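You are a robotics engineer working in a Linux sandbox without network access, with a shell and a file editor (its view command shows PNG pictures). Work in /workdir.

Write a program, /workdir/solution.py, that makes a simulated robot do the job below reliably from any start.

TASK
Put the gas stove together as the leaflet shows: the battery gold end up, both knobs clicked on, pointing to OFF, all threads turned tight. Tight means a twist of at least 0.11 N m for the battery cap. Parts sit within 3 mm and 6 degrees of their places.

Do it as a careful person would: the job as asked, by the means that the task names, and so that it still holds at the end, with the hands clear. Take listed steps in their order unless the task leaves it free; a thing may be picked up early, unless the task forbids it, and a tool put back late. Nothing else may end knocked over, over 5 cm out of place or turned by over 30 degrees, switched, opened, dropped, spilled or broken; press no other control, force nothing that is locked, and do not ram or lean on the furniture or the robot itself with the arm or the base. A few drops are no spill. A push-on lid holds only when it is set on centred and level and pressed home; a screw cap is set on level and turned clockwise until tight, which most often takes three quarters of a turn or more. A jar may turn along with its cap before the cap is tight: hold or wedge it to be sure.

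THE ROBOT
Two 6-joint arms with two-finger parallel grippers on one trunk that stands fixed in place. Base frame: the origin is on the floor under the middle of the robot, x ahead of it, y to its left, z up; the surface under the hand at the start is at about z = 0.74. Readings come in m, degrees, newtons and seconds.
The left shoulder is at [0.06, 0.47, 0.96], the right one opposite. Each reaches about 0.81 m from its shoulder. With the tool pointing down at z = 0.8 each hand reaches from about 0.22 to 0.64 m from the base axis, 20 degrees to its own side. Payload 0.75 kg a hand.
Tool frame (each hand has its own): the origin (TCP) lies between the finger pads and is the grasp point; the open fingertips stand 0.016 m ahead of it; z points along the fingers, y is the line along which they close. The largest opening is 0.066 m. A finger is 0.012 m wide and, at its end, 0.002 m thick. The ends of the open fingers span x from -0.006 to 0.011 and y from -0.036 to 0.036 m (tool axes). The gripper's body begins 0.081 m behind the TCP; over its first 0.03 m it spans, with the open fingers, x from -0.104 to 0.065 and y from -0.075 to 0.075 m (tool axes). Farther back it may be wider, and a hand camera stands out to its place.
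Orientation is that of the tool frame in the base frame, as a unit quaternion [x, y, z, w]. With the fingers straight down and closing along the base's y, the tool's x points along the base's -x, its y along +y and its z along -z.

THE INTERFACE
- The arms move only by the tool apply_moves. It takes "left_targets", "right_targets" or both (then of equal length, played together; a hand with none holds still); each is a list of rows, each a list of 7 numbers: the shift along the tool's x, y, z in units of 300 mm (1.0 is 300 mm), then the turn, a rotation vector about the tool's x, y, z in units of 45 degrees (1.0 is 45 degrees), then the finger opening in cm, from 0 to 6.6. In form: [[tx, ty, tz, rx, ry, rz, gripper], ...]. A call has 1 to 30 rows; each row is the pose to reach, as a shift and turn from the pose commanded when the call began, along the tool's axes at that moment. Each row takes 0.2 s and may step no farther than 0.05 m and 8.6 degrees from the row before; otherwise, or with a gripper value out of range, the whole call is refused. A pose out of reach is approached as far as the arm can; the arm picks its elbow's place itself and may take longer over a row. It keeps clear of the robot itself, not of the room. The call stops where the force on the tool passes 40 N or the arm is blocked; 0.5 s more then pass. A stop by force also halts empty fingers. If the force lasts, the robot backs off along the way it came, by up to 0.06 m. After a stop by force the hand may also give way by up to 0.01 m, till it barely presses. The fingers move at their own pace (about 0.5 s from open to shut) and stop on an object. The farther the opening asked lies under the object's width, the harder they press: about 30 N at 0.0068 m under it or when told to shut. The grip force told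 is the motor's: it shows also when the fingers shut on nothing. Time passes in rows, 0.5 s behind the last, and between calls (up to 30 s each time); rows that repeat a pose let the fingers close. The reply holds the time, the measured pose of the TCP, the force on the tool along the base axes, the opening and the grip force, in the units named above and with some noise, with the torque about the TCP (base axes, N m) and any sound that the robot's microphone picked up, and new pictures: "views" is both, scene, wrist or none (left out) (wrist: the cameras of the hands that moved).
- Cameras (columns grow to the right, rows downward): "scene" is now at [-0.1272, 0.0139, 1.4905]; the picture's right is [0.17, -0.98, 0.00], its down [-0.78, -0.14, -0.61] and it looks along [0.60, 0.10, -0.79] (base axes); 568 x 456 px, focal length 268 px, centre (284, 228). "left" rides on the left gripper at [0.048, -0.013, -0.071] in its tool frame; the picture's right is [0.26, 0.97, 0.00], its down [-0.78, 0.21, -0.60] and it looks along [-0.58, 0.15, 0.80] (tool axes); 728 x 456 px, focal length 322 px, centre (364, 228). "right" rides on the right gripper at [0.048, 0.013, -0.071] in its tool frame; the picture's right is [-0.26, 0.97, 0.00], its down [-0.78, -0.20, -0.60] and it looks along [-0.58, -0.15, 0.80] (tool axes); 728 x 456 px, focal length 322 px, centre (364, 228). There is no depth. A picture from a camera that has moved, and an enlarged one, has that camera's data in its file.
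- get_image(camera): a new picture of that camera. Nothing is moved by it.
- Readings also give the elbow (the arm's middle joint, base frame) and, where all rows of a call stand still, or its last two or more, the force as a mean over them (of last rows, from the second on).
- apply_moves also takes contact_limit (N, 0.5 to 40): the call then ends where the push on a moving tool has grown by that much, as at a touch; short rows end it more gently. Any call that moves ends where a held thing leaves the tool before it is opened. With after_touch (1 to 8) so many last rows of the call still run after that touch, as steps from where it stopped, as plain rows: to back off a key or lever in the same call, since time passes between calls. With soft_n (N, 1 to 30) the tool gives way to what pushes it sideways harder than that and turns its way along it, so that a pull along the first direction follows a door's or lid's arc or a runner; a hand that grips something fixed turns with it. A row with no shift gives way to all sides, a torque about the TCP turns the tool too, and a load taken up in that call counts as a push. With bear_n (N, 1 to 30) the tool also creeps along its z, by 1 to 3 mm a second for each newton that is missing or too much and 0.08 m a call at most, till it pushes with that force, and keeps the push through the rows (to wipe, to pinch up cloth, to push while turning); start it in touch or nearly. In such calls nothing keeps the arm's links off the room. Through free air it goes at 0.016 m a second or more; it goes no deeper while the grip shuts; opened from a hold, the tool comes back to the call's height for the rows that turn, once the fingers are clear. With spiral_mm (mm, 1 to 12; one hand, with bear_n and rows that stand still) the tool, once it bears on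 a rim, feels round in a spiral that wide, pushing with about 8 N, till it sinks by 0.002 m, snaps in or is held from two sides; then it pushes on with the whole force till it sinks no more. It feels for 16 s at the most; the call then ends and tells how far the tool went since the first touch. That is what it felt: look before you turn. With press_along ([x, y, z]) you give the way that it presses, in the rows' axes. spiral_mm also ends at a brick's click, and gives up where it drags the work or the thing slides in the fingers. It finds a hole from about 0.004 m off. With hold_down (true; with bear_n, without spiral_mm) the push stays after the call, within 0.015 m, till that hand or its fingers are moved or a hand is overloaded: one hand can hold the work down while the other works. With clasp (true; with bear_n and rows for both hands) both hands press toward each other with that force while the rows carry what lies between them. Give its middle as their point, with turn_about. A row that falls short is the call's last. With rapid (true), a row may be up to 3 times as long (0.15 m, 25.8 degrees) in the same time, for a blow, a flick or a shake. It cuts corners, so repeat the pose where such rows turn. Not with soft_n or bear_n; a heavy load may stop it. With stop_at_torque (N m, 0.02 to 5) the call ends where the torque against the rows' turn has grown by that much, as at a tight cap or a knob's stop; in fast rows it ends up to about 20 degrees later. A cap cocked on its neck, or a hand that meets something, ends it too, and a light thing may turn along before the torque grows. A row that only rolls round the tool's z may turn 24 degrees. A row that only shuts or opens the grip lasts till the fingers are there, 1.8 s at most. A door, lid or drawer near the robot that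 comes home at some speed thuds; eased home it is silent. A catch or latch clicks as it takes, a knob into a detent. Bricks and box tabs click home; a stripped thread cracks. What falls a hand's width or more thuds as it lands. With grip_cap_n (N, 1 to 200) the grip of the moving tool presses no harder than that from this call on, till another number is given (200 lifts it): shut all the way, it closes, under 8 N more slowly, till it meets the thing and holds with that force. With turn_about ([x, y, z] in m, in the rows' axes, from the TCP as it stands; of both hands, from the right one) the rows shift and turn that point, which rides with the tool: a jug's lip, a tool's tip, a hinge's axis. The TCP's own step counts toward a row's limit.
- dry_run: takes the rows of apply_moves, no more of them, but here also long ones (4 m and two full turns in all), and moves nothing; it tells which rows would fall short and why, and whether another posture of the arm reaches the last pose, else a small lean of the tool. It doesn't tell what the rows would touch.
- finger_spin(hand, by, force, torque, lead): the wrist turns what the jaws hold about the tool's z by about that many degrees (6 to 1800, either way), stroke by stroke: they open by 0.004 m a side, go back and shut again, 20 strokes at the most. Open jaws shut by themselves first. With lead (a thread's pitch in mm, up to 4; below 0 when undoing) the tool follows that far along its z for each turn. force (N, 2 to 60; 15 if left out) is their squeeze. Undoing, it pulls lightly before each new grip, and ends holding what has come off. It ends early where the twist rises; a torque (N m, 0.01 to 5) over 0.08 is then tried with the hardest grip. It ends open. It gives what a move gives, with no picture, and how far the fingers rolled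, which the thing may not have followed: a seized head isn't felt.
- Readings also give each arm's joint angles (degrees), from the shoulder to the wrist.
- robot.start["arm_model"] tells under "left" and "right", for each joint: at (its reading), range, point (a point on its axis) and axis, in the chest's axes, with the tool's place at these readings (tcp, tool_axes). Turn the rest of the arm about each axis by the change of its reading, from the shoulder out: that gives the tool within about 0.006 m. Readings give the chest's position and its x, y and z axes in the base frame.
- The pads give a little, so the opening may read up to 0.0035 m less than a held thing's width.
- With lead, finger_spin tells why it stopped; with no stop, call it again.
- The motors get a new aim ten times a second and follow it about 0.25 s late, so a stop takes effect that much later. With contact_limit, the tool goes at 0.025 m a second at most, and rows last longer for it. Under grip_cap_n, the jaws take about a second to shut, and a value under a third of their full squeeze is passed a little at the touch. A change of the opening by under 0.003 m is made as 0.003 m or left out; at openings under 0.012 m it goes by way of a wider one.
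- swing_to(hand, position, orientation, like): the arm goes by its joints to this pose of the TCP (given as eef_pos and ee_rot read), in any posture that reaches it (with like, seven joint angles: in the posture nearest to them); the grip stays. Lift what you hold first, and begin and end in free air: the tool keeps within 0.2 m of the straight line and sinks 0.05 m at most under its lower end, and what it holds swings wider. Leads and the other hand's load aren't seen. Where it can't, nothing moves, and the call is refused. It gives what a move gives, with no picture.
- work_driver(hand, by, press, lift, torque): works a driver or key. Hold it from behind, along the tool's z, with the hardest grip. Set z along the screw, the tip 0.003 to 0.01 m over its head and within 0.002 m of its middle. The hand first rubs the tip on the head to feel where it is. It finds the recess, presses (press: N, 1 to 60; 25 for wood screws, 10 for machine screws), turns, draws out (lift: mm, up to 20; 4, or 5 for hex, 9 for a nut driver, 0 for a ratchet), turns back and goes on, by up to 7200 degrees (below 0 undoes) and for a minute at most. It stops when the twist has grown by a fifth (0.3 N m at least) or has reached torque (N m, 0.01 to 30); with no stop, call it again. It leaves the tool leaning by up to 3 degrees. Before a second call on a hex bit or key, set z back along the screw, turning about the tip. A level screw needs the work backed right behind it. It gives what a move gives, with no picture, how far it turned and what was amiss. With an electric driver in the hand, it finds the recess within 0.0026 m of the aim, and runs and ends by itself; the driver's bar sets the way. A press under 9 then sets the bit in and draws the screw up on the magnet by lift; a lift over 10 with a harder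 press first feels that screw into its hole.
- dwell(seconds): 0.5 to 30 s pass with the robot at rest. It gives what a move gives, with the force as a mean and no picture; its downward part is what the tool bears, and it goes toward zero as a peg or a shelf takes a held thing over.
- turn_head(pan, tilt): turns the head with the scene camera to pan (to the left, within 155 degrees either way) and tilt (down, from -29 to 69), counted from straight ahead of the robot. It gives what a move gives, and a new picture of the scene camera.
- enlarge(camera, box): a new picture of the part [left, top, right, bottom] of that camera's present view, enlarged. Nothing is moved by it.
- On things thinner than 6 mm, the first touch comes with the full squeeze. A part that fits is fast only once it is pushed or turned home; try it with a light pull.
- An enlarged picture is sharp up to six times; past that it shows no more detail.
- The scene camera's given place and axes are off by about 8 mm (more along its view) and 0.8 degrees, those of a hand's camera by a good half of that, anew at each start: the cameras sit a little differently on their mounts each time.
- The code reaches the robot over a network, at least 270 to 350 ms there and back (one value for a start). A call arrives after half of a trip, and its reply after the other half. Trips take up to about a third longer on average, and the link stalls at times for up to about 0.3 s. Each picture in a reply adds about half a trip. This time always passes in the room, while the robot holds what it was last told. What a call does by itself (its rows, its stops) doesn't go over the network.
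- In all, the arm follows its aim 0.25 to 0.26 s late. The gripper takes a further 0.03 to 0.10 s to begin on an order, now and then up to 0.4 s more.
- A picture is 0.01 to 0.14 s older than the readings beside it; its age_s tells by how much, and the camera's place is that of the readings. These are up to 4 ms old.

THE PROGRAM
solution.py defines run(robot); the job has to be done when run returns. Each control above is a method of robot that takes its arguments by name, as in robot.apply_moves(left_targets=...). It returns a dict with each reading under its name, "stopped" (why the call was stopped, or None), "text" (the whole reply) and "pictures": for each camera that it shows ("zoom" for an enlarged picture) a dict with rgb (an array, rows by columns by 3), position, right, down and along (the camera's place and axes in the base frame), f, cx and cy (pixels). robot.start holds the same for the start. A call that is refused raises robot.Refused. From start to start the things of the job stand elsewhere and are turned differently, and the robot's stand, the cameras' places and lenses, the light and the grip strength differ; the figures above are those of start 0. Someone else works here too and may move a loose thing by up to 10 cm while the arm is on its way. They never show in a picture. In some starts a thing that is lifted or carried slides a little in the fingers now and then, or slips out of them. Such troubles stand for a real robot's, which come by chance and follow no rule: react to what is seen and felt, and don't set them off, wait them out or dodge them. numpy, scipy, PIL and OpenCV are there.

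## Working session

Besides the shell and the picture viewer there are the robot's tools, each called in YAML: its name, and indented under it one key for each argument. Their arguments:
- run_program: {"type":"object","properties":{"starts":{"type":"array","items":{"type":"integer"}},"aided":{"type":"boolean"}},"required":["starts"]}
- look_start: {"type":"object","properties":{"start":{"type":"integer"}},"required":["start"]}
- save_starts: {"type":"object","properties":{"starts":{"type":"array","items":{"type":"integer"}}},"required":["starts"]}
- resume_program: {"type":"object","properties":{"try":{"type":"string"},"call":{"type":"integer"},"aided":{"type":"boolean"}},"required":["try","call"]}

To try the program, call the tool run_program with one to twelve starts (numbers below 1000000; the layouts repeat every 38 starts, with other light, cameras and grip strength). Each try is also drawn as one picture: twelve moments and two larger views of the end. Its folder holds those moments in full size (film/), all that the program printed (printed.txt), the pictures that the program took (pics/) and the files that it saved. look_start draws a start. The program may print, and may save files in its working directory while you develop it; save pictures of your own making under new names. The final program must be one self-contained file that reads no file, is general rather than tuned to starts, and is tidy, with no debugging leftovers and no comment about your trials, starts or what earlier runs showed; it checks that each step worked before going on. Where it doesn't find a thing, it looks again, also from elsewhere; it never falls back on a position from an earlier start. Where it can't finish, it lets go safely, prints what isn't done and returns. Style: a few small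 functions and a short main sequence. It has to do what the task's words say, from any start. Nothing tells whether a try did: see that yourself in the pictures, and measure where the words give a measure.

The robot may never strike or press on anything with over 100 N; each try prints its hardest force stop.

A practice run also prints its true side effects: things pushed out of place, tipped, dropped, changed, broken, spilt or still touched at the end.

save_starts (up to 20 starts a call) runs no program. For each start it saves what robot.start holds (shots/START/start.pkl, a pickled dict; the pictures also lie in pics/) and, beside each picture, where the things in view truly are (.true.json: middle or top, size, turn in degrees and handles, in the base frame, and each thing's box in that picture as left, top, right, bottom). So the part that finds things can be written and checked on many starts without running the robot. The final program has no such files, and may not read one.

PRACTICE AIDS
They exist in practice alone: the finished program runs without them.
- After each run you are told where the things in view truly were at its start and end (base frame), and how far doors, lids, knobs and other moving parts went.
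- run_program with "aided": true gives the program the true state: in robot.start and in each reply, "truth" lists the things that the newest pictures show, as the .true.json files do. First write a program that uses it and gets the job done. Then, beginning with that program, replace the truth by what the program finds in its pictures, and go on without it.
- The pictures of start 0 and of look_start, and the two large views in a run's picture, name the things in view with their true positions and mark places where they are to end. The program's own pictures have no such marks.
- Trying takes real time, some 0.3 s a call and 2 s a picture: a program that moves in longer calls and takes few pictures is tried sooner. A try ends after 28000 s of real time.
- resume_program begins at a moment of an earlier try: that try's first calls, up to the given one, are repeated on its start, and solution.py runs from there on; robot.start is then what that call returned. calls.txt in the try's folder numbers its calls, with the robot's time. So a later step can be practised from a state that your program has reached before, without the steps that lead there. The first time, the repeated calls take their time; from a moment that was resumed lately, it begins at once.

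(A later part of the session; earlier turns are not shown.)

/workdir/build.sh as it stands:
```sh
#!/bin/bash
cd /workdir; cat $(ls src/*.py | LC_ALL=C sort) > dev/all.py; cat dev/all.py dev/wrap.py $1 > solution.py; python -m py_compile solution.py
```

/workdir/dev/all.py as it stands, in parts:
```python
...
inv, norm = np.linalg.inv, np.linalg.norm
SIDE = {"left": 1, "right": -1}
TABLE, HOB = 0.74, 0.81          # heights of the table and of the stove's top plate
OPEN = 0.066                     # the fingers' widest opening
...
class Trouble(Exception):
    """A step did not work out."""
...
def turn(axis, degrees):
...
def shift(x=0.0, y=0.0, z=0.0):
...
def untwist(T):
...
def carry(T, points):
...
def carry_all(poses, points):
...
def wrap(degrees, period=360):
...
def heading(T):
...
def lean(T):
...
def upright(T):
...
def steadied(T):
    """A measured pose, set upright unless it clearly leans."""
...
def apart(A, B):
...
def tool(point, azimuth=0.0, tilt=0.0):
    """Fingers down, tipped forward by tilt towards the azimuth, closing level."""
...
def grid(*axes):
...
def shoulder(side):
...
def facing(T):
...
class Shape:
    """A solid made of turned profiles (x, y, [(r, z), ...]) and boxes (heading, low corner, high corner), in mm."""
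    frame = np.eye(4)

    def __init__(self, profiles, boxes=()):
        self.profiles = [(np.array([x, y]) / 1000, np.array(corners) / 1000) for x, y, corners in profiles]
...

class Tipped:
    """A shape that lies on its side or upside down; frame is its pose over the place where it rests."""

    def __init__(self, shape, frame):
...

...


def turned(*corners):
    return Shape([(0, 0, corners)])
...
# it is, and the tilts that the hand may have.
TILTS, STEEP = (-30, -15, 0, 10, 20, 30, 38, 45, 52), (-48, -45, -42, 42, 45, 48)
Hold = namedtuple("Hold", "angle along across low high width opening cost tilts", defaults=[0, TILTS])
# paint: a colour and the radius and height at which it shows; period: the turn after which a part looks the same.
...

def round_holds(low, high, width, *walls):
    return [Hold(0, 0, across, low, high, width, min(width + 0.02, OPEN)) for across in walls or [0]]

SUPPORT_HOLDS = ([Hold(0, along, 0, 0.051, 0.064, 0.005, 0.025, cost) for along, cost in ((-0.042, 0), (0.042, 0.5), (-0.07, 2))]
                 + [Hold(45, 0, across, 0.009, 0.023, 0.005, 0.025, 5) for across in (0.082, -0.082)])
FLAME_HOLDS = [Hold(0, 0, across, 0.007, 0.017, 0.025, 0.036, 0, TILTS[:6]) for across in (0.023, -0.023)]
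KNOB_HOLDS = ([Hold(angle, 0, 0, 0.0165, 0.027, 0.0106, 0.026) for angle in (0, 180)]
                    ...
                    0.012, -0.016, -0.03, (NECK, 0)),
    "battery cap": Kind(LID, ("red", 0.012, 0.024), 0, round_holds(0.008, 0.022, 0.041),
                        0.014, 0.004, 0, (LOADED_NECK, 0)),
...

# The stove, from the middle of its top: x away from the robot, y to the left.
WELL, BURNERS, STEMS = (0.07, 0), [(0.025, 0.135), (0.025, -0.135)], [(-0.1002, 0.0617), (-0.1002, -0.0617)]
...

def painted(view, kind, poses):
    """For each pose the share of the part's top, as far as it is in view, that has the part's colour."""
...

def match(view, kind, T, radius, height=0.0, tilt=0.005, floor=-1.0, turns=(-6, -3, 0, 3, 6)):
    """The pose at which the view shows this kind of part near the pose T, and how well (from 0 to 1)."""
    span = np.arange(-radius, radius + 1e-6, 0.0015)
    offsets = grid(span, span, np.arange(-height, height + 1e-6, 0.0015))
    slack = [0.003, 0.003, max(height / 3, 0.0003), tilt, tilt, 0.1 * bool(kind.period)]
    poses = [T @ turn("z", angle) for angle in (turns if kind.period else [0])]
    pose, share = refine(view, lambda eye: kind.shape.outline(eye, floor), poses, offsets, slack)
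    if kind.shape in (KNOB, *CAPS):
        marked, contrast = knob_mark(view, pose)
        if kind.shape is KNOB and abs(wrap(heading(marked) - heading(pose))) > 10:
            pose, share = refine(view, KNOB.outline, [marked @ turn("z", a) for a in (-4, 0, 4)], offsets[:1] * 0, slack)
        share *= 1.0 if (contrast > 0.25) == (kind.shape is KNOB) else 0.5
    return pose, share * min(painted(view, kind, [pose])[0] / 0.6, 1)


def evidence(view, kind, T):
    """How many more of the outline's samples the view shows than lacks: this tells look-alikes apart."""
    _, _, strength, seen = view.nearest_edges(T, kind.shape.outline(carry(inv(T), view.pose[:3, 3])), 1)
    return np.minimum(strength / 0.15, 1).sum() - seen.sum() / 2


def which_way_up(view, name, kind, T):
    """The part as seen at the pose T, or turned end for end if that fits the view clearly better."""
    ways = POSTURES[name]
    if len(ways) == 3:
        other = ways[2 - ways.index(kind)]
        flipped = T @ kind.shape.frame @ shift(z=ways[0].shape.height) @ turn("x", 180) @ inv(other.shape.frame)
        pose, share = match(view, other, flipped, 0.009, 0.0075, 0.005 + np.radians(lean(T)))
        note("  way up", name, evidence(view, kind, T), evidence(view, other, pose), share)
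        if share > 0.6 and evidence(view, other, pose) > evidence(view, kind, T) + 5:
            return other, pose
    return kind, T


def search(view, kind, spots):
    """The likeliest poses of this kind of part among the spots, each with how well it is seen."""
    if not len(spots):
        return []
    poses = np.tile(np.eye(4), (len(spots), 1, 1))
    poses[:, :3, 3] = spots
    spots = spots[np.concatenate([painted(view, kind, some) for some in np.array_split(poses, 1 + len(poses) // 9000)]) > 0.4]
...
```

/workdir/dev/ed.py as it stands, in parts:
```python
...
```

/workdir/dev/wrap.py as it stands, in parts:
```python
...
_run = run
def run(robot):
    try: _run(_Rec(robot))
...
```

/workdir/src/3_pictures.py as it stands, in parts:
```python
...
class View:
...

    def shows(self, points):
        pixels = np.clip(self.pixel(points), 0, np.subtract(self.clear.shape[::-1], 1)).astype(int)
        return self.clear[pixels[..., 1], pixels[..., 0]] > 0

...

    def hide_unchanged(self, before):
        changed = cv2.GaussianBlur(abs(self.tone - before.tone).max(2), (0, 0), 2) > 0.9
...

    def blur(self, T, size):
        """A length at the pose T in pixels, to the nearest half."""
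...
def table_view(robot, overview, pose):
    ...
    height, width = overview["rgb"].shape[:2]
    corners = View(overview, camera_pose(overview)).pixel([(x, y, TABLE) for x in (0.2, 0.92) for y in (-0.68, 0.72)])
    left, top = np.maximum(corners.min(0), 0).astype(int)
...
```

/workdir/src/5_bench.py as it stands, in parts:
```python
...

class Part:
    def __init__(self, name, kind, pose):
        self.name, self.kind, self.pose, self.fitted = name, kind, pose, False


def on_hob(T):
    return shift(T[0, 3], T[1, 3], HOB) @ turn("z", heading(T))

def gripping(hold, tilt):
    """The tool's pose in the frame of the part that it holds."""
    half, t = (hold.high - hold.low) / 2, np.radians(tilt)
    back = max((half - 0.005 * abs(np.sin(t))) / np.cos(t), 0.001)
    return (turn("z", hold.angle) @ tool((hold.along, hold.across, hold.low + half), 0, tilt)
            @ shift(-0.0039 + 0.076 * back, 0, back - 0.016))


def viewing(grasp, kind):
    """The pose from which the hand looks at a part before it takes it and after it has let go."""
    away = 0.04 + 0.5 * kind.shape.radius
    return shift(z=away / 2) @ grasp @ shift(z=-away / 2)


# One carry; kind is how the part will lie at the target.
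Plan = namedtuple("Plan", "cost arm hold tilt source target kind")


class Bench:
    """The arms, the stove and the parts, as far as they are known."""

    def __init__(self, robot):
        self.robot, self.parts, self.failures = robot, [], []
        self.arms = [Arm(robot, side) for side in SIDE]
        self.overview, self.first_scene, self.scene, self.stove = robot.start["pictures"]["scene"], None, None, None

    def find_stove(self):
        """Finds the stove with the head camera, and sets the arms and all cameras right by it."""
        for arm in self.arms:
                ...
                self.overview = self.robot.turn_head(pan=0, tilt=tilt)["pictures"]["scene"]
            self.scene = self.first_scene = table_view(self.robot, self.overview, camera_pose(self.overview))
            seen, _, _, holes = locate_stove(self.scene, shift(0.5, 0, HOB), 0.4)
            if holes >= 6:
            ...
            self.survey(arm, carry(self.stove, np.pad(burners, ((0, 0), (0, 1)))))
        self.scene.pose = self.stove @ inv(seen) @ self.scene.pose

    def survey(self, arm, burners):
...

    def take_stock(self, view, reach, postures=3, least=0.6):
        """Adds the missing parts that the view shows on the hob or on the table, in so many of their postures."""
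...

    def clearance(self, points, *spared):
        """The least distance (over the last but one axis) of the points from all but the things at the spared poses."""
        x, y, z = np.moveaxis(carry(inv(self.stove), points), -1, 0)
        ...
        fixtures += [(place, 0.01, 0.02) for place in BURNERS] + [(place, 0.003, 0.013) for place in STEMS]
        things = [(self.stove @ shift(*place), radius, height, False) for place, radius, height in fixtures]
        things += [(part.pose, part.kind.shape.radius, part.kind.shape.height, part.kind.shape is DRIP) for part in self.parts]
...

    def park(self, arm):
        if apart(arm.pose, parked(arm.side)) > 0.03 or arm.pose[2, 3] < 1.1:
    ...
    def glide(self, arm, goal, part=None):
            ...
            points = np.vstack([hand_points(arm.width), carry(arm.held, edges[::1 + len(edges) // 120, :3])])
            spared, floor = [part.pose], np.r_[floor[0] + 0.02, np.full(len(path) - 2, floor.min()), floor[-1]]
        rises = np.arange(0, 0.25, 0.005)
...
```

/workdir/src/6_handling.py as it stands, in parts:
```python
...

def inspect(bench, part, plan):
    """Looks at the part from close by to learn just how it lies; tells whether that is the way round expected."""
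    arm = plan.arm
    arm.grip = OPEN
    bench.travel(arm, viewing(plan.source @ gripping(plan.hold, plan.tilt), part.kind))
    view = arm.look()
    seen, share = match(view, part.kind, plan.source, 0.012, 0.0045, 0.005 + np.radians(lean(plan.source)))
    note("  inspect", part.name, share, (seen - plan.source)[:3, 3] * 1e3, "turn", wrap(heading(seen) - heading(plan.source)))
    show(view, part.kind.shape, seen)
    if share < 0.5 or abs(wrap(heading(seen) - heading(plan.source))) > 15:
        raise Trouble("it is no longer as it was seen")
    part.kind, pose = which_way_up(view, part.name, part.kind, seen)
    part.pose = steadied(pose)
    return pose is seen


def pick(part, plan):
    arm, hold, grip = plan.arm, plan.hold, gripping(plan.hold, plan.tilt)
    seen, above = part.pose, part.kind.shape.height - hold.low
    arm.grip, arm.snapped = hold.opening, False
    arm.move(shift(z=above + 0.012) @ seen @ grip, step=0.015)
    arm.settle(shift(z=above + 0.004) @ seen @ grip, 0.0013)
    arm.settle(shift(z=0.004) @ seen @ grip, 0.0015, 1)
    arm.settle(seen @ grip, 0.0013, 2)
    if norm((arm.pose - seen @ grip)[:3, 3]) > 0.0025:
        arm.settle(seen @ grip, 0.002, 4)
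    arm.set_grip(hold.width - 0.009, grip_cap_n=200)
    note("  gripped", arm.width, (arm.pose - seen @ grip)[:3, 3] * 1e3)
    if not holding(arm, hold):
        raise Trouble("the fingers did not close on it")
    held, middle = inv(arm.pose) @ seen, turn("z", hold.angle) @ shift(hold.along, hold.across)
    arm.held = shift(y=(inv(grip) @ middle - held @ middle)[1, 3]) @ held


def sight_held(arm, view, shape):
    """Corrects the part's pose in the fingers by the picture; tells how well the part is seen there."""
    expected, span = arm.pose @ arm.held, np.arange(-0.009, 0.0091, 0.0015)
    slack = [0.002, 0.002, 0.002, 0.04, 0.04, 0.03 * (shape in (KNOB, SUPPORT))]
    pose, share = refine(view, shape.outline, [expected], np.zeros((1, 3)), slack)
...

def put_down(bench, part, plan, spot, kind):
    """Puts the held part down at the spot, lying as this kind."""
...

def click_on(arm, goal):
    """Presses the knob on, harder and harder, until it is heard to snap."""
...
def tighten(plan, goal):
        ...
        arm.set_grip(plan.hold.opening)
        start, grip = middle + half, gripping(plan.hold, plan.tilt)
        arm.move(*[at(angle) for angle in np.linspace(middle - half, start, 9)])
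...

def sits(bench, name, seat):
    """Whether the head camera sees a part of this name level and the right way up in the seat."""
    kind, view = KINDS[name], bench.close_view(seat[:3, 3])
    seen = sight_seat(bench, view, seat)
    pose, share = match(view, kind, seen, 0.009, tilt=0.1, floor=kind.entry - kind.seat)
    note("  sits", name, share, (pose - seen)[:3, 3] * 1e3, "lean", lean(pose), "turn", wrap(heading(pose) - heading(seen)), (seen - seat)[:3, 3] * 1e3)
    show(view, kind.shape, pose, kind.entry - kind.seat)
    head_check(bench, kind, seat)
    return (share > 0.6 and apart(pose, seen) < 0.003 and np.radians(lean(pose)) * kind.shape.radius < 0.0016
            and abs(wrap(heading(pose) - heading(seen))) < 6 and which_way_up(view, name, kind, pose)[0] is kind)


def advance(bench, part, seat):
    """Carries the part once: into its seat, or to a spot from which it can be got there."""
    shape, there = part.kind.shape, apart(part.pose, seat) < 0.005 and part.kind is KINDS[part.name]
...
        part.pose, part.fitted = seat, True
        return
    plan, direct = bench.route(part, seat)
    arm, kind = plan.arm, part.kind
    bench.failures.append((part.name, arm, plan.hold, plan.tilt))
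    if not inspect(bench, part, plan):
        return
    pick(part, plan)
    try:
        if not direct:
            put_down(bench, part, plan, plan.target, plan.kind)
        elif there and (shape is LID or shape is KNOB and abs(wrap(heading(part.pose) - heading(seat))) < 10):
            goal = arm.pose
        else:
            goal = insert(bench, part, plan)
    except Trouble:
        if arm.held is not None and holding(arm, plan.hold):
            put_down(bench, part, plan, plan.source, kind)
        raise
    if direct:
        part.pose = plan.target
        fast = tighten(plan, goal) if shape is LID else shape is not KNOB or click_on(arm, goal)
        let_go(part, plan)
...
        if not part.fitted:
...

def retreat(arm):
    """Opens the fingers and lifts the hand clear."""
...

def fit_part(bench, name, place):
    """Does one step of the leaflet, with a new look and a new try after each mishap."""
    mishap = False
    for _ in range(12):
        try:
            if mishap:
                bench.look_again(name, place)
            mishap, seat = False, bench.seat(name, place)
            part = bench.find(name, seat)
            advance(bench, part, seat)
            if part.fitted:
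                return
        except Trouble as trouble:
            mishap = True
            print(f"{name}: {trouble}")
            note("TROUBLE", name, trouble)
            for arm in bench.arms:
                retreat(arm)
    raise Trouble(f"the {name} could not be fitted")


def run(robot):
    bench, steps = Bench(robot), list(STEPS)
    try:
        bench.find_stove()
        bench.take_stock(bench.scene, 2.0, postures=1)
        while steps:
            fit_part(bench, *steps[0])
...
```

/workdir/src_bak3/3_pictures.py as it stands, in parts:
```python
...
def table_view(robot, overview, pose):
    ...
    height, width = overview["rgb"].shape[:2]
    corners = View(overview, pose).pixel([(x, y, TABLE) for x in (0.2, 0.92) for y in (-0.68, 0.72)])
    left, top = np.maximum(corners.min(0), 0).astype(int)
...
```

```bash
cd /workdir && cp -r src src_bak4 && cat > /tmp/e.py <<'E'
exec(open('/workdir/dev/ed.py').read())
# ---- shapes
sub(SH,'''    frame = np.eye(4)

''','\n')
span(SH,'\n\nclass Tipped:','def turned(','''
    def resting(self, azimuth=0.0, tip=0.0, spin=0.0):
        """The pose at which it rests on the origin, spun about its axis and then tipped towards the azimuth."""
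        T = turn("z", azimuth) @ turn("y", tip) @ turn("z", spin)
        return shift(*-T[:2, 2] * self.height / 2, -carry(T, self.edges[:, :3])[:, 2].min()) @ T

    def bounds(self, T):
        """The middle, the radius and the top of an upright cylinder round it at the pose T."""
        middle, up, half = T[:3, 3] + T[:3, 2] * self.height / 2, abs(T[2, 2]), self.height / 2
        out = np.sqrt(max(1 - up ** 2, 0))
        return middle, min(self.radius + out * half, np.hypot(self.radius, half)), middle[2] + up * half + out * self.radius


''')
span(SH,'TILTS, STEEP =','Hold = named','''TILTS = (-45, -30, -15, 0, 10, 20, 30, 38, 45, 52, 60)
SIDEWAYS, FROM_BELOW = (-90, 75, 90, 105), (-135, -120, 120, 135, 150, 180)
''')
span(SH,'def round_holds','SUPPORT_HOLDS =','''def holds_across(width, low, high, *below):
    """Holds across a round part: from above, from the side and, at the levels given for that, from below."""
    hold, middle = Hold(0, 0, 0, low, high, width, min(width + 0.02, OPEN)), (low + high) / 2
    return ([hold, hold._replace(low=middle - 0.012, high=middle + 0.012, tilts=SIDEWAYS)]
            + [hold._replace(low=low, high=high, tilts=FROM_BELOW) for low, high in below])


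DRIP_HOLDS = [Hold(0, 0, across, 0.0055, 0.016, 0.003, 0.023) for across in (0.0645, -0.0645)]
''')
span(SH,'FLAME_HOLDS =','# The stove, from','''FLAME_HOLDS = ([Hold(0, 0, across, 0.007, 0.017, 0.025, 0.036, 0, TILTS[1:7]) for across in (0.023, -0.023)]
               + [Hold(0, 0, 0, 0, 0.0055, 0.0424, 0.062, 0, FROM_BELOW)])
KNOB_HOLDS = ([Hold(angle, 0, 0, 0.0165, 0.027, 0.0106, 0.026) for angle in (0, 180)]
              + [Hold(angle, 0, 0, 0.004, 0.014, 0.0356, 0.052, 2, (-135, -45, 0, 20, 45, 135)) for angle in range(0, 360, 45)])
KINDS = {
    "battery": Kind(BATTERY, ("brass", 0.008, 0.049), 0, holds_across(0.026, 0.032, 0.048),
                    0.012, -0.016, -0.03, (NECK, 0)),
    "battery cap": Kind(LID, ("red", 0.019, 0.02), 0, holds_across(0.041, 0.008, 0.022, (0, 0.014)),
                        0.014, 0.004, 0, (LOADED_NECK, 0)),
    "drip ring": Kind(DRIP, ("grey", 0.045, 0.003), 0, DRIP_HOLDS, 0.004, 0, 0, (JET, 0)),
    "large base": Kind(BASES[0], ("grey", 0.026, 0.024), 0, holds_across(0.0576, 0.01, 0.024, (0, 0.014)),
                       0.02, 0.004, 0.004, (JET, 0)),
    "small base": Kind(BASES[1], ("grey", 0.021, 0.024), 0, holds_across(0.0468, 0.01, 0.024, (0, 0.014)),
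                       0.02, 0.004, 0.004, (JET, 0)),
    "large flame ring": Kind(FLAMES[0], ("brass", 0.024, 0.0175), 0, FLAME_HOLDS, 0.0278, 0.0212, 0.0212),
    "small flame ring": Kind(FLAMES[1], ("brass", 0.02, 0.0175), 0, holds_across(0.056, 0.005, 0.016, (0.0065, 0.0145)),
                             0.0278, 0.0212, 0.0212, (BASES[1], 0.004)),
    "large burner cap": Kind(CAPS[0], ("black", 0.012, 0.016), 0, holds_across(0.044, 0.0075, 0.015, (0.0065, 0.013)),
                             0.0387, 0.032, 0.032, (FLAMES[0], 0.0212)),
    "small burner cap": Kind(CAPS[1], ("black", 0.01, 0.016), 0, holds_across(0.035, 0.0075, 0.015, (0.0065, 0.013)),
                             0.0387, 0.032, 0.032, (FLAMES[1], 0.0212)),
    "pan support": Kind(SUPPORT, ("black", 0.082, 0.021), 90, SUPPORT_HOLDS, 0, -0.007, -0.007),
    "knob": Kind(KNOB, ("black", 0.012, 0.015), 360, KNOB_HOLDS, 0.013, 0.0015, 0),
}

''')
sub(SH,'("red", 0.019, 0.02)','("red", 0.012, 0.024)')
# ---- pictures
span(PI,'    def hide_unchanged','    def blur(','''    def changes(self, before, points):
        """The points that lie in each of the largest patches in which the picture differs from an earlier one."""
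        changed = np.uint8(cv2.GaussianBlur(abs(self.tone - before.tone).max(2), (0, 0), 1) > 0.7)
        contours = cv2.findContours(cv2.dilate(changed, np.ones((7, 7))), cv2.RETR_EXTERNAL, cv2.CHAIN_APPROX_SIMPLE)[0]
        patches = [cv2.fillConvexPoly(0 * changed, cv2.convexHull(contour), 1) for contour in contours]
        inside = [self.shows(points, patch) for patch in sorted(patches, key=np.count_nonzero, reverse=True)[:12]]
        return [some for some in inside if some.any()][:4]

''')
sub(PI,'''    def shows(self, points):
        pixels = np.clip(self.pixel(points), 0, np.subtract(self.clear.shape[::-1], 1)).astype(int)
        return self.clear[pixels[..., 1], pixels[..., 0]] > 0''','''    def shows(self, points, patch=1):
        pixels = np.clip(self.pixel(points), 0, np.subtract(self.clear.shape[::-1], 1)).astype(int)
        return (self.clear & patch)[pixels[..., 1], pixels[..., 0]] > 0''')
sub(PI,'corners = View(overview, camera_pose(overview)).pixel','corners = View(overview, pose).pixel')
# ---- search
span(SE,'def match(','','''def match(view, kind, T, radius, height=0.0, tilt=0.005, floor=-1.0, turns=(-6, -3, 0, 3, 6)):
    """How the view shows this kind of part near the pose T."""
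    span = np.arange(-radius, radius + 1e-6, 0.0015)
    offsets = grid(span, span, np.arange(-height, height + 1e-6, 0.0015))
    slack = [0.003, 0.003, max(height / 3, 0.0003), tilt, tilt, 0.1 * bool(kind.period)]
    poses = [T @ turn("z", angle) for angle in (turns if kind.period else [0])]
    pose, share = refine(view, lambda eye: kind.shape.outline(eye, floor), poses, offsets, slack)
    if kind.shape in (KNOB, *CAPS) and lean(pose) < 30:
        marked, contrast = knob_mark(view, pose)
        if kind.shape is KNOB and abs(wrap(heading(marked) - heading(pose))) > 10:
            pose, share = refine(view, KNOB.outline, [marked @ turn("z", a) for a in (-4, 0, 4)], offsets[:1] * 0, slack)
        share *= 1.0 if (contrast > 0.25) == (kind.shape is KNOB) else 0.5
    _, _, strength, seen = view.nearest_edges(pose, kind.shape.outline(carry(inv(pose), view.pose[:3, 3]), floor), 1)
    return Sighting(pose, share * min(painted(view, kind, [pose])[0] / 0.6, 1),
                    np.minimum(strength / 0.15, 1).sum() - seen.sum() / 2)


def ways_to_lie(shape):
    """Resting poses with the shape's axis in all directions; the wide rings only come to lean."""
    step = 90 / np.ceil(max(shape.radius, shape.height / 2) / 0.0042)
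    return [shape.resting(azimuth, tip) for tip in np.arange(0, 55 if shape.radius > 0.05 else 181, step)
            for azimuth in np.linspace(0, 360, int(360 / step * np.sin(np.radians(tip))) + 1, endpoint=False)]


def search(view, kind, spots, fallen=False):
    """The likeliest sightings of this kind of part among the spots: upright or, if fallen, lying in any way."""
    shape, ways = kind.shape, np.array(ways_to_lie(kind.shape) if fallen else [np.eye(4)])
    if len(spots) and not fallen:
        poses = np.tile(np.eye(4), (len(spots), 1, 1))
        poses[:, :3, 3] = spots
        spots = spots[np.concatenate([painted(view, kind, some) for some in np.array_split(poses, 1 + len(poses) // 9000)]) > 0.4]
    tiles = np.unique(np.round(spots[:, :2] / (0.08 + 2 * shape.radius * fallen)), axis=0, return_inverse=True)[1].ravel()
    scores, found = np.zeros((len(ways), len(spots)), np.float32), []
    for tile in np.unique(tiles):
        middle = spots[tiles == tile].mean(0)
        for k, pose in enumerate(shift(*middle) @ ways):
            edges = shape.outline(carry(inv(pose), view.pose[:3, 3]))
            edges = edges[edges[:, 2] < 0.024] if shape in (KNOB, SUPPORT) else edges
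            scores[k, tiles == tile] = view.scan(pose, edges[::1 + len(edges) // 70], spots[tiles == tile] - middle,
                                                 view.blur(pose, 0.0015))
    while len(found) < 8 + 6 * fallen and scores.max(initial=0) > 0.1:
        k, j = np.unravel_index(scores.argmax(), scores.shape)
        found.append(match(view, kind, shift(*spots[j]) @ ways[k], 0.006, 0.0075 * fallen, 0.005 + 0.15 * fallen,
                           turns=np.arange(24) * kind.period / 24))
        alike = norm(ways[:, :3, 2] - ways[k, :3, 2], axis=1) < 0.01 / shape.radius
        scores[np.ix_(alike, norm(spots - spots[j], axis=1) < 0.012 + shape.radius / 2 * (not fallen))] = 0
    return found


''')
sub(SE,'def painted(','''# share: how much of the outline is seen, from 0 to 1; evidence: how many more of its samples are seen than lacking.
Sighting = namedtuple("Sighting", "pose share evidence")


def painted(''')
# ---- bench
span(BE,'class Part:','def on_hob','''class Part:
    def __init__(self, name, pose):
        self.name, self.kind, self.pose, self.fitted = name, KINDS[name], pose, False


''')
span(BE,'def gripping(','class Bench:','''def gripping(hold, tilt):
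    """The tool's pose in the frame of the part that it holds."""
    half, t = (hold.high - hold.low) / 2, np.radians(tilt)
    back = np.clip((half - 0.005 * abs(np.sin(t))) / abs(np.cos(t)), 0.001, 0.008)
    return (turn("z", hold.angle) @ tool((hold.along, hold.across, hold.low + half), 0, tilt)
            @ shift(-0.0039 + 0.076 * back, 0, back - 0.016))


def outward(grip):
    """The way in which the hand leaves a part, in the part's frame: along its axis unless it is held from the side."""
    return -grip[:3, 2] if abs(grip[2, 2]) < 0.4 else np.array([0, 0, -np.sign(grip[2, 2])])


def depth_of(grip, shape):
    """How far the fingers have to go that way to be clear of the part."""
    return (shape.edges[:, :3] @ outward(grip)).max() - (carry(grip, finger(0, 1, [0])) @ outward(grip)).min()


def viewing(grip, shape):
    """The pose from which the hand looks at a part before it takes it and after it has let go."""
    away = 0.02 + shape.radius / 4
    return shift(*away * outward(grip)) @ grip @ shift(z=-away)


Plan = namedtuple("Plan", "arm hold tilt grip source target direct")


''')
sub(BE,'self.overview, self.first_scene, self.scene, self.stove = robot.start["pictures"]["scene"], None, None, None','''self.overview, self.stove = robot.start["pictures"]["scene"], None
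        self.eye = None                 # the head camera's pose, as it is to the stove''')
sub(BE,'''            self.scene = self.first_scene = table_view(self.robot, self.overview, camera_pose(self.overview))
            seen, _, _, holes = locate_stove(self.scene, shift(0.5, 0, HOB), 0.4)''','''            view = table_view(self.robot, self.overview, camera_pose(self.overview))
            seen, _, _, holes = locate_stove(view, shift(0.5, 0, HOB), 0.4)''')
sub(BE,'''        self.scene.pose = self.stove @ inv(seen) @ self.scene.pose
''','''        self.eye = self.stove @ inv(seen) @ view.pose
''')
span(BE,'    def take_stock(','    def clearance(','''    def ground(self):
        """Spots on the hob and on the table round it, 3 mm apart."""
        x, y = grid(np.arange(-0.32, 0.48, 0.003), np.arange(-0.645, 0.65, 0.003)).T
        hob = (abs(x) < 0.135) & (abs(y) < 0.25)
        spots = carry(self.stove, np.c_[x, y, np.where(hob, 0, TABLE - HOB)])
        return spots[(hob | (x < 0.1) | (abs(y + 0.03) > 0.27)) & (spots[:, 0] > 0.19)]

    def take_stock(self, view, reach):
        """Adds the missing parts that the view shows upright on the table."""
        view.hide(grid((0.16, 0.182), (-0.6, 0.6), [0.83]))
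        view.hide(carry(self.stove, grid((-0.135, 0.135), (-0.25, 0.25), (-0.06, 0))))
        spots = self.ground()
        spots = spots[(spots[:, 2] < HOB - 0.01) & view.shows(spots + [0, 0, 0.02]) & (norm(spots - view.pose[:3, 3], axis=1) < reach)]
        found = [(seen, name) for name in self.missing() for seen in search(view, KINDS[name], spots) if seen.share > 0.6]
        for seen, name in sorted(found, key=lambda entry: -entry[0].evidence):
            if name in self.missing() and all(apart(seen.pose, part.pose) > 0.7 * (KINDS[name].shape.radius + part.kind.shape.radius)
                                              for part in self.parts):
                self.parts.append(Part(name, upright(seen.pose)))
                note("found", name, seen.share, seen.evidence, seen.pose[:3, 3] * 1e3)

    def seat(self, name, place):
        return self.stove @ shift(*place, KINDS[name].seat) @ turn("z", 45 * (KINDS[name].shape is SUPPORT))

    def head_view(self, point=None):
        """The head camera's picture, enlarged round the point if one is given, with both arms out of the way."""
        for arm in self.arms:
            self.park(arm)
        if point is None:
            return View(self.robot.get_image(camera="scene")["pictures"]["scene"], self.eye)
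        u, v = View(self.overview, self.eye).pixel(point)
        return View(self.robot.enlarge(camera="scene", box=[u - 47, v - 38, u + 47, v + 38])["pictures"]["zoom"], self.eye)

    def hand_view(self, point, shape):
        """The nearer hand's picture of a place, from as low as is safe."""
        arm = min(self.arms, key=lambda arm: norm(shoulder(arm.side) - point))
        azimuth = bearing(arm.side, point)
        for up in np.arange(0.045 + shape.radius + shape.height / 2, 0.3, 0.015):
            goal = eased(arm.side, tool(point + carry(turn("z", azimuth), (-0.2 * up, 0, up)), azimuth))
            if self.clearance(carry(goal, hand_points(OPEN))) > 0.035:
                break
        arm.grip = OPEN
        self.travel(arm, goal)
        return arm.look()

    def trace(self, part, seat, before):
        """Seeks a part after a mishap, however it lies: where the head camera's picture has changed, and where it was."""
        kind, ground, view = part.kind, self.ground(), self.head_view()
        spots = np.vstack([ground + [0, 0, z] for z in np.arange(0, 0.04 - kind.shape.radius / 4, 0.012)])
        middles = spots + [0, 0, kind.shape.height / 2]
        self.parts.remove(part)
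        for near in view.changes(before, middles) + [norm(middles - kind.shape.bounds(part.pose)[0], axis=1) < 0.03]:
            if not near.any():
                continue
            view = self.hand_view(np.median(spots[near], 0), kind.shape)
            found = search(view, kind, spots[near & view.shows(middles)], fallen=True)
            if norm(spots[near, :2] - seat[:2, 3], axis=1).min() < 0.01:
                found.append(match(view, kind, seat, 0.006, 0.003, 0.1, kind.entry - kind.seat, np.arange(24) * kind.period / 24))
            found = [seen for seen in found if seen.share > 0.55
                     and all(apart(seen.pose, other.pose) > 0.015 for other in self.parts if other.kind.paint[0] == kind.paint[0]
                             and other.kind.shape is not DRIP and (other.name == part.name or not other.fitted))]
            note("trace", part.name, near.sum(), np.median(spots[near], 0) * 1e3, [(round(s.share, 2), round(s.evidence), round(lean(s.pose))) for s in sorted(found, key=lambda s: -s.evidence)[:3]])
            keep(view, part.name, spots[near & view.shows(middles)], seat)
            if found:
                self.parts.append(Part(part.name, steadied(max(found, key=lambda seen: seen.evidence).pose)))
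                note("  at", kind.shape.bounds(self.parts[-1].pose)[0] * 1e3, lean(self.parts[-1].pose))
                return

    def find(self, name, seat):
        """The loose part of this name that lies best for the seat, if any; one that is missing is sought first."""
        if name in self.missing():
            for arm in self.arms:
                self.park(arm)
            self.take_stock(table_view(self.robot, self.overview, self.eye), 2.0)
        for angle, arm in itertools.product((-65, -30, 10), self.arms):
            if name in self.missing():
                azimuth = angle * SIDE[arm.side]
                self.travel(arm, tool(carry(shift(*shoulder(arm.side)) @ turn("z", azimuth), (0.27, 0, 0.02)), azimuth, -12))
                self.take_stock(arm.look(), 0.5)
        side = np.sign(seat[1, 3] - self.stove[1, 3])
        return max((part for part in self.parts if part.name == name and not part.fitted), default=None,
                   key=lambda part: side * part.pose[1, 3] + (part.pose[2, 3] > TABLE + 0.02 or lean(part.pose) > 3))

''')
span(BE,'        things = [(self.stove @ shift','    def park(','''        things = [(carry(self.stove, (*place, 0)), radius, HOB + height, False) for place, radius, height in fixtures]
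        things += [(*part.kind.shape.bounds(part.pose), part.kind.shape is DRIP and lean(part.pose) < 3) for part in self.parts]
        for middle, radius, top, dish in things:
            if all(norm(middle[:2] - other[:2]) > 0.012 for other in spared):
                beside = np.hypot(points[..., 0] - middle[0], points[..., 1] - middle[1]) - radius
                gaps.append(np.maximum(abs(beside) - 0.003 if dish else beside, points[..., 2] - top))
        return np.minimum.reduce(gaps).min(-1)

    def stance(self, arm, part, grip, opening, pose, sweep):
        """The cost of the best way to hold the part at this pose, and the pose spun accordingly."""
        shape = part.kind.shape
        frames = pose @ np.array([turn("z", angle) for angle in range(0, 360, part.kind.period or 15)])
        tools = frames @ grip
        frames = frames[(tools[:, 2, 2] < -0.48) & (norm(tools[:, :3, 3] - HAND * tools[:, :3, 2] - shoulder(arm.side), axis=1) < 0.596)]
        if not len(frames):
            return np.inf, pose
        grips = [turn("z", -sweep) @ grip, turn("z", sweep) @ grip, shift(*0.03 * outward(grip)) @ grip, viewing(grip, shape)]
        points = np.vstack([carry(T, hand_points(opening)) for T in grips[1 - bool(sweep):2] + grips[3:]])
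        room = self.clearance(carry_all(frames, points), shape.bounds(pose)[0], shape.bounds(part.pose)[0])
        costs = [(roll(arm.side, T) / 120) ** 2 + ((180 - lean(T)) / 40) ** 2 for T in frames @ grip] + 300 * np.maximum(0.012 - room, 0)
        best = np.inf, pose
        for k in np.argsort(costs):
            if room[k] > 0.002 and costs[k] < best[0]:
                cost = costs[k] + max(strain(arm.side, frames[k] @ T) for T in grips)
                best = min(best, (cost, frames[k]), key=lambda entry: entry[0])
        return best

    def halts(self, part):
        """Poses on the hob and on the table in which the part can be put down on its way, or turned up if it has fallen."""
        shape, period = part.kind.shape, part.kind.period
        spots = [(x, y, 0) for x, y in grid((-0.09, -0.03), np.arange(-0.18, 0.19, 0.06))
                 if x - shape.radius > -0.132 and abs(y) + shape.radius < 0.245]
        spots += [(x, y, TABLE - HOB) for x, y in grid([-0.205], np.arange(-0.24, 0.25, 0.06)) if shape.radius < 0.04]
        spots += [(x, y, TABLE - HOB) for x, y in grid((-0.12, 0), (-0.45, -0.37, 0.37, 0.45))]
        dishes = [other.pose for other in self.parts if other.kind.shape is DRIP and other is not part]
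        spots = [self.stove @ shift(*spot) for spot in spots]
        spin = np.degrees(np.arctan2(part.pose[2, 1], -part.pose[2, 0])) * bool(period)
        ways = [shape.resting(azimuth, tip, spin * bool(tip)) for tip in (0, 90, 180) if tip < lean(part.pose) + 35
                for azimuth in range(0, 360 if tip == 90 else period or 1, 60 if period == 360 else 45)]
        return [spot @ way for spot in spots if all(apart(spot, dish) > 0.066 for dish in dishes) for way in ways
                if self.clearance(carry(shift(z=0.012) @ spot @ way, shape.edges[:, :3]), shape.bounds(part.pose)[0]) > 0.0115]

    def route(self, part, seat):
        """The first carry of the easiest way to the seat: straight there, or by way of halts and new holds."""
        choices = [(arm, hold, tilt) for arm in self.arms for hold in part.kind.holds for tilt in hold.tilts]
        extra = [hold.cost + 0.8 * (hold.across * SIDE[arm.side] > 0.01) + 1.5 * self.failures.count((part.name, arm, hold, tilt))
                 for arm, hold, tilt in choices]
        grips = [gripping(hold, tilt) for _, hold, tilt in choices]

        def stances(pose, sweep=0):
            return [self.stance(arm, part, grip, hold.opening, pose, sweep) for (arm, hold, _), grip in zip(choices, grips)]

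        table = [stances(part.pose), stances(seat, 20 * (part.kind.shape is LID))]
        if min(take[0] + put[0] + more for take, put, more in zip(*table, extra)) > 5:
            table += [stances(halt) for halt in self.halts(part)]
        costs = np.array([[cost for cost, _ in row] for row in table])
        places = np.array([row[0][1][:2, 3] for row in table])
        legs = np.array([(row + costs + extra).min(1) for row in costs]) + norm(places[:, None] - places, axis=2)
        onward = np.where(np.arange(len(table)) == 1, 0, np.inf)
        for _ in range(4):
            onward[2:] = 3 + (legs + onward).min(1)[2:]
        stop = (legs[0] + onward).argmin()
        if legs[0, stop] + onward[stop] == np.inf:
            raise Trouble("no hand can get at it")
        k = (costs[0] + costs[stop] + extra).argmin()
        note("plan", part.name, choices[k][0].side, "direct" if stop == 1 else "relay", round(legs[0, stop] + onward[stop], 1), choices[k][1][:3], choices[k][2], table[0][k][1][:3, 3] * 1e3, round(lean(table[0][k][1])), table[stop][k][1][:3, 3] * 1e3, round(lean(table[stop][k][1])))
        return Plan(*choices[k], grips[k], table[0][k][1], table[stop][k][1], stop == 1)

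''')
sub(BE,'at the spared poses.','at the spared places.')
sub(BE,'spared, floor = [part.pose], np.r_[','spared, floor = [part.kind.shape.bounds(part.pose)[0]], np.r_[')
# ---- handling
span(HA,'def inspect(','def sight_held(','''def inspect(bench, part, plan):
    """The part's pose as the hand sees it from close by."""
    arm, shape = plan.arm, part.kind.shape
    arm.grip = OPEN
    bench.travel(arm, plan.source @ viewing(plan.grip, shape))
    view = arm.look()
    seen = match(view, part.kind, plan.source, 0.012, 0.0045, 0.1 if lean(plan.source) > 3 else 0.005)
    note("  inspect", part.name, seen.share, (seen.pose - plan.source)[:3, 3] * 1e3, "turn", np.degrees(untwist(inv(plan.source) @ seen.pose)[3:]))
    show(view, shape, seen.pose)
    if seen.share < 0.5 or abs(heading(inv(plan.source) @ seen.pose)) > 15:
        raise Trouble("it is no longer as it was seen")
    return steadied(seen.pose)


def pick(part, plan, seen):
    """Takes the part at the pose where it was seen."""
    arm, hold, depth = plan.arm, plan.hold, depth_of(plan.grip, part.kind.shape)

    def short(distance):
        return seen @ shift(*distance * outward(plan.grip)) @ plan.grip

    arm.grip, arm.snapped = hold.opening, False
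    arm.move(short(depth + 0.012), step=0.015)
    arm.settle(short(depth + 0.004), 0.0013)
    arm.settle(short(0.004), 0.0015, 1)
    arm.settle(short(0), 0.0013, 2)
    if norm((arm.pose - short(0))[:3, 3]) > 0.0025:
        arm.settle(short(0), 0.002, 3)
        arm.move(arm.pose)
    arm.set_grip(hold.width - 0.009, grip_cap_n=200)
    note("  gripped", arm.width, (arm.pose - short(0))[:3, 3] * 1e3)
    if not holding(arm, hold):
        raise Trouble("the fingers did not close on it")
    held, middle = inv(arm.pose) @ seen, turn("z", hold.angle) @ shift(hold.along, hold.across)
    arm.held = shift(y=(inv(plan.grip) @ middle - held @ middle)[1, 3]) @ held


''')
sub(HA,'''        arm.settle(short(0), 0.002, 3)
        arm.move(arm.pose)
''','''        arm.settle(short(0), 0.002, 3)
''')
span(HA,'def put_down(','def click_on(','''def put_down(bench, part, plan, pose):
    arm = plan.arm
    goal = present(bench, part, arm, pose, 0.004)
    arm.settle(shift(z=0.006) @ goal, 0.0015, 2)
    arm.move(shift(z=-0.002) @ goal, step=0.002)
    note("  put", (arm.pose - goal)[:3, 3] * 1e3, arm.force)
    part.pose = pose
    let_go(part, plan)


def let_go(part, plan):
    arm, shape = plan.arm, part.kind.shape
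    arm.move(arm.pose)
    grip, arm.held = inv(arm.held), None
    arm.set_grip(plan.hold.opening)
    frame = arm.pose @ inv(grip)
    arm.move(frame @ shift(*(depth_of(grip, shape) + 0.005) * outward(grip)) @ grip, step=0.008)
    arm.grip = OPEN
    arm.move(frame @ viewing(grip, shape))


''')
sub(HA,'start, grip = middle + half, gripping(plan.hold, plan.tilt)','start, grip = middle + half, plan.grip')
span(HA,'def sits(','def retreat(','''def sits(bench, name, seat):
    """Whether the head camera sees a part of this name level and the right way up in the seat."""
    kind, view = KINDS[name], bench.head_view(seat[:3, 3])
    seat = sight_seat(bench, view, seat)
    pose, share, evidence = match(view, kind, seat, 0.009, tilt=0.1, floor=kind.entry - kind.seat)
    flipped = match(view, kind, seat @ kind.shape.resting(tip=180), 0.009, 0.0075)
    note("  sits", name, share, (pose - seat)[:3, 3] * 1e3, "lean", lean(pose), "turn", wrap(heading(pose) - heading(seat)), evidence, flipped.evidence)
    show(view, kind.shape, pose, kind.entry - kind.seat)
    head_check(bench, kind, seat)
    return (share > 0.6 and apart(pose, seat) < 0.003 and np.radians(lean(pose)) * kind.shape.radius < 0.0016
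            and abs(wrap(heading(pose) - heading(seat))) < 6 and evidence + 5 > flipped.evidence)


def advance(bench, part, seat):
    """Carries the part once: into its seat, or to a spot from which it can be got there."""
    shape, there = part.kind.shape, apart(part.pose, seat) < 0.005 and lean(part.pose) < 10
    if there and shape not in (LID, KNOB) and sits(bench, part.name, seat):
        part.pose, part.fitted = seat, True
        return
    plan = bench.route(part, seat)
    arm = plan.arm
    bench.failures.append((part.name, arm, plan.hold, plan.tilt))
    pick(part, plan, inspect(bench, part, plan))
    try:
        if not plan.direct:
            put_down(bench, part, plan, plan.target)
        elif there and (shape is LID or shape is KNOB and abs(wrap(heading(part.pose) - heading(seat))) < 10):
            goal = arm.pose
        else:
            goal = insert(bench, part, plan)
    except Trouble:
        if arm.held is not None and holding(arm, plan.hold):
            put_down(bench, part, plan, plan.source)
        raise
    if plan.direct:
        part.pose = plan.target
        fast = tighten(plan, goal) if shape is LID else shape is not KNOB or click_on(arm, goal)
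        let_go(part, plan)
        part.fitted = fast and sits(bench, part.name, plan.target)
        if not part.fitted:
            raise Trouble("it does not sit right" if fast else "it is not fast")
    bench.failures.pop()


''')
span(HA,'def fit_part(','def run(','''def fit_part(bench, name, place):
    """Does one step of the leaflet, with a new look and a new try after each mishap."""
    seat, before, part, mishap = bench.seat(name, place), bench.head_view(), None, False
    for _ in range(12):
        try:
            if mishap and part in bench.parts:
                bench.trace(part, seat, before)
            mishap, part = False, bench.find(name, seat)
            if not part:
                break
            advance(bench, part, seat)
            if part.fitted:
                return
        except Trouble as trouble:
            mishap = True
            print(f"{name}: {trouble}")
            note("TROUBLE", name, trouble)
            for arm in bench.arms:
                retreat(arm)
    raise Trouble(f"the {name} could not be {'fitted' if part else 'found'}")


''')
sub(HA,'''        bench.take_stock(bench.scene, 2.0, postures=1)
''','')
E
python /tmp/e.py && cat >> dev/wrap.py <<'E'
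_KEPT = []
def keep(view, name, spots, seat):
    _KEPT.append(dict(call=len(_LOG) - 1, name=name, spots=spots.astype('f4'), seat=seat, pose=view.pose, clear=cv2.imencode('.png', view.clear)[1], truth=_LOG[-1][2].get('truth')))
    _pickle.dump(_KEPT, open('kept.pkl', 'wb'))
E
./build.sh; cat dev/plantest.py
```

```text
import sys,time,json,pickle
exec(open('/workdir/dev/all.py').read())
NAMES = {"igniter battery": "battery", "stove knob": "knob", "large burner base": "large base", "small burner base": "small base"}
np.set_printoptions(suppress=True,linewidth=200,precision=0)
def note(*a): pass
class A:
    def __init__(s,side): s.side=side; s.pose=parked(side); s.adrift=False; s.bad=[]; s.width=.03
    def move(s,*goals):
        for g in goals:
            for T in between(s.pose,g,.035,7):
                T=eased(s.side,T)
                q=inverse(s.side,T); r=norm(T[:3,3]-HAND*T[:3,2]-shoulder(s.side))
                if r>.6 or abs(q[3])>90 or q[4]<8 or q[4]>124 or q[1]>69 or q[1]<-103 or q[2]>177 or abs(q[5])>172: s.bad.append((round(r,3),q))
            s.pose=g
for s in map(int,sys.argv[1:]):
    th=json.load(open(f'/workdir/shots/{s}/pics/000_scene.true.json'))['things']
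    b=Bench.__new__(Bench); b.arms=[A('left'),A('right')]; b.parts=[]; b.failures=[]
    c=[t for t in th if t['name']=='gas stove'][0]['centre']; b.stove=shift(c[0],c[1]+.011,HOB)
    for t in th:
        name=NAMES.get(t['name'],t['name'])
        if name in KINDS: b.parts.append(Part(name,KINDS[name],shift(*t['centre'][:2],TABLE)@turn('z',t['yaw']+(45 if name=='pan support' else 90))))
    out=[]; t0=time.time()
    for name,place in STEPS:
        c=[p for p in b.parts if p.name==name and not p.fitted]
        if not c: out.append('?'); continue
        part=max(c,key=lambda p:p.pose[1,3]*np.sign(place[1])); kind=part.kind
        seat=b.stove@shift(*place,kind.seat)@turn('z',45*(kind.shape is SUPPORT)); o=''
        for k in range(4):
            try: plan,direct=b.route(part,seat)
            except Trouble: o+='XXXX '+name; break
            o+='%s%d(%.0f)'%(plan.arm.side[0],plan.tilt,plan.cost)+('R' if plan.hold.angle==45 else '')
            g=gripping(plan.hold,plan.tilt); a=plan.arm
            b.travel(a,viewing(plan.source@g,part.kind)); a.move(plan.source@g); a.held=inv(g)
            b.travel(a,shift(z=(kind.entry-kind.seat if direct else .004)+.012)@plan.target@g,part); a.move(plan.target@g,viewing(plan.target@g,part.kind))
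            part.pose=plan.target
            for a in b.arms:
                if a.bad: o+='!!%s%d%s'%(a.side[0],len(a.bad),a.bad[len(a.bad)//2]); a.bad=[]
            if direct: break
        part.fitted=True; part.pose=seat; out.append(o)
    print(s,' '.join(out),round(time.time()-t0),flush=True)
```

```bash
cd /workdir && export OMP_NUM_THREADS=1 && cat > /tmp/e.py <<'E'
exec(open('/workdir/dev/ed.py').read())
sub(BE,'''        self.parts.remove(part)
        for near in''','''        twins = [other.pose for other in self.parts if other is not part and other.kind.paint[0] == kind.paint[0]
                 and (other.name == part.name or not other.fitted)]
        for near in''')
span(BE,'''            found = [seen for seen in found if seen.share > 0.55''','''            note("trace"''','''            found = [seen for seen in found if seen.share > 0.55 and all(apart(seen.pose, twin) > 0.015 for twin in twins)]
''')
span(BE,'''                self.parts.append(Part(part.name, steadied''','''    def find(''','''                part.pose = steadied(max(found, key=lambda seen: seen.evidence).pose)
                note("  at", kind.shape.bounds(part.pose)[0] * 1e3, lean(part.pose))
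                return
        self.parts.remove(part)

''')
sub(BE,'np.arange(0.045 + shape.radius + shape.height / 2, 0.3, 0.015)','np.arange(0.04 + 1.3 * shape.radius + shape.height / 2, 0.3, 0.015)')
P='dev/plantest.py'
sub(P,'Part(name,KINDS[name],','Part(name,')
sub(P,'def note(*a): pass','def note(*a): global cost; cost=a[4]')
sub(P,'try: plan,direct=b.route(part,seat)','try: plan=b.route(part,seat); direct=plan.direct')
sub(P,'plan.cost','cost')
sub(P,'viewing(plan.source@g,part.kind)','plan.source@viewing(g,kind.shape)')
sub(P,'viewing(plan.target@g,part.kind)','plan.target@viewing(g,kind.shape)')
sub(P,"        for k in range(4):","        if TIP and kind.shape.radius<.05 and not (name=='battery' and TIP>100): part.pose=shift(*part.pose[:3,3])@kind.shape.resting(np.random.rand()*360,TIP,np.random.rand()*kind.period)\n        for k in range(5):")
sub(P,"class A:","import os; TIP=int(os.environ.get('TIP',0)); np.random.seed(0)\nclass A:")
sub(P,"out.append(o)","out.append(o)")
E
python /tmp/e.py; ./build.sh; (python dev/plantest.py 0 1 2 3 6 9 & python dev/plantest.py 10 11 12 13 14 15; wait) | cut -c1-260
```

```text
0 l20(2) l10(2) l0(0) r10(0) r10(5)l10(0) l30(3) r0(4)l0(1) l30(3) r0(4)l0(0) l30(2) l10(11)R r20(1) l10(1) l0(1) 7
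10 r30(3) r30(3) l0(0) r0(0) r10(4)l10(0) l52(5) r10(4)l10(0) l10(5)r10(0) r10(4)l10(0) l0(4)r10(0) l0(0) r0(0) l-15(2) r0(1) 8
1 l30(4) l30(2) l0(0) r10(0) r0(4)l10(1) l45(4) r0(4)l10(0) l45(6) l30(2) l45(5) l30(2) r30(2) l0(1) r10(1) 5
11 l20(3) l20(4) l0(0) r0(0) r0(4)l20(1) l38(3) r20(5)l0(0) l38(4) l30(5) r30(3) l20(1) r10(0) l0(1) r10(0) 5
2 r30(4) r38(2) l10(0) r0(0) r45(5) l-15(5)r20(1) r0(5)l20(1) l0(5)r30(2) r45(5) l10(4)r10(1) l10(1) r30(3) l20(1) r0(1) 7
12 r38(5) l38(4) l10(1) r10(0) r0(5)l20(1) l0(5)r20(1) r0(4)l20(1) l10(6)r20(1) r10(4)l20(1) r38(2) l30(2) r10(0) l10(0) r0(1) 8
3 l20(2) l20(1) l0(0) r10(0) r0(4)l0(0) l30(3) r0(4)l0(1) l30(4) l20(1) l30(4) l10(0) r10(1) l10(1) l10(0) 5
13 r38(5) l38(4) l10(0) r10(0) r10(5)l20(1) l20(5)r20(1) r0(4)l20(1) l10(5)r20(1) l38(3) r38(3) l38(4) r30(2) l0(4) r0(1) 7
6 l52(7) XXXX battery cap l10(1) r10(1) r20(6)l20(1) l0(5)r30(2) r20(5)l20(1) l0(6)r30(2) r20(6)l30(1) l0(5)r30(2) l38(3) r30(2) l10(1) r-15(2) 9
14 l45(6) r30(3) l10(1) r0(0) r45(5) l0(4)r10(1) r0(4)l20(1) l0(4)r10(1) r45(5) r38(2) l38(4) r20(1) l-15(2) r0(0) 6
9 r52(7) XXXX battery cap l10(1) r10(1) r0(5)l30(2) l0(5)r30(2) r0(5)l30(2) l0(5)r30(2) r0(5)l30(2) l0(5)r30(2) l30(2) r20(1) l10(2) r10(1) 9
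15 l38(5) l45(4) l10(0) r20(2) r0(4)l20(1) l10(6)r30(1) r0(4)l20(1) l0(6)r30(2) r0(4)l20(1) l10(5)r30(2) l20(1) r38(3) l0(0) l-15(6)r30(2) 14
```

```bash
cd /workdir && export OMP_NUM_THREADS=1 && cat > /tmp/e.py <<'E'
exec(open('/workdir/dev/ed.py').read())
sub(BE,'''        shape = part.kind.shape
        frames = pose @ np.array([turn("z", angle) for angle in range(0, 360, part.kind.period or 15)])''','''        shape, period = part.kind.shape, part.kind.period
        first = 0 if period or lean(pose) > 3 else -roll(arm.side, shift(*pose[:3, 3] - (pose @ grip)[:3, 3]) @ pose @ grip)
        frames = pose @ np.array([turn("z", first + angle) for angle in range(0, 360, period or 15)])''')
sub(BE,'-roll(arm.side, shift(*pose[:3, 3] - (pose @ grip)[:3, 3]) @ pose @ grip)','bearing(arm.side, pose[:3, 3]) - facing(pose @ grip)')
E
python /tmp/e.py; ./build.sh; (python dev/plantest.py $(seq 0 18) & python dev/plantest.py $(seq 19 37); wait) > /tmp/o; grep -E "XXXX|!!|\?" /tmp/o | cut -c1-260; grep -E "^(6|9) " /tmp/o; (TIP=90 python dev/plantest.py 0 6 8 & TIP=180 python dev/plantest.py 0 6 8 | sed 's/^/over /'; wait) | cut -c1-420
```

```text
6 l52(7) r52(6) l10(1) r10(1) r20(6)l20(1) l10(5)r30(2) r20(5)l20(1) l0(6)r30(2) r20(6)l30(1) l0(5)r30(2) l38(3) r30(2) l10(1) r-15(2) 10
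9 r52(7) l52(6) l10(1) r10(1) r0(5)l30(2) l0(5)r30(2) r0(5)l30(2) l0(5)r30(2) r0(5)l30(2) l0(5)r30(2) l30(2) r20(1) l10(2) r10(1) 9
0 l90(11)l52(6) l-90(9)l45(3) l0(0) r10(0) r105(8)l-45(4) l-90(8)l38(4) r120(8)l-30(4) l45(4) r-90(7)l-45(4) l52(3) l10(11)R r20(1) XXXX knob XXXX knob 51
6 l105(14)l52(8) r52(7) l10(1) r10(1) r105(8)l-45(4) l90(9)r-45(5) r-120(10)l-30(5) l105(9)r-45(4) r-90(9)l-45(5) l52(8)r30(1) l38(3) r30(2) XXXX knob XXXX knob 59
8 l-90(11)l38(6) r45(6) l0(0) r0(0) r-90(10)l-30(4) l45(4) r120(9)l-30(4) l-90(7)l45(3) r90(7)l-45(4) l60(6) l30(2) r10(1) XXXX knob XXXX knob 58
over 0 l20(2) l180(13)l135(10)l45(3) l0(0) r10(0) r150(10)l-45(4) l150(10)l52(3) r150(11)l-30(3) l150(11)l45(3) r150(12)l-45(4) l150(11)l60(4) l10(11)R r20(1) XXXX knob XXXX knob 68
over 6 l52(7) r-135(12)r52(5)!!r13(np.float64(0.596), array([ 36.,  62.,  32.,  -4., 128.,  -5.])) l10(1) r10(1) r150(11)l45(3) l-135(11)r-45(4) r150(11)l-30(5) l-135(13)r-45(4) r150(13)l52(4) l-135(14)r-45(4) l38(3) r30(2) r-135(28)l-135(20)l-45(8)l10(1) XXXX knob 76
over 8 l20(3) r-135(10)r45(4)!!r14(np.float64(0.596), array([ 48.,  63.,  32.,  -2., 130.,  -2.])) l0(0) r0(0) r180(13)r135(10)l45(3) l-135(10)l52(4) r150(12)l-30(4) l150(11)l45(3) r180(16)l-135(11)l-45(3) l180(16)l135(12)l60(3) l30(2) r10(1) XXXX knob XXXX knob 84
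```

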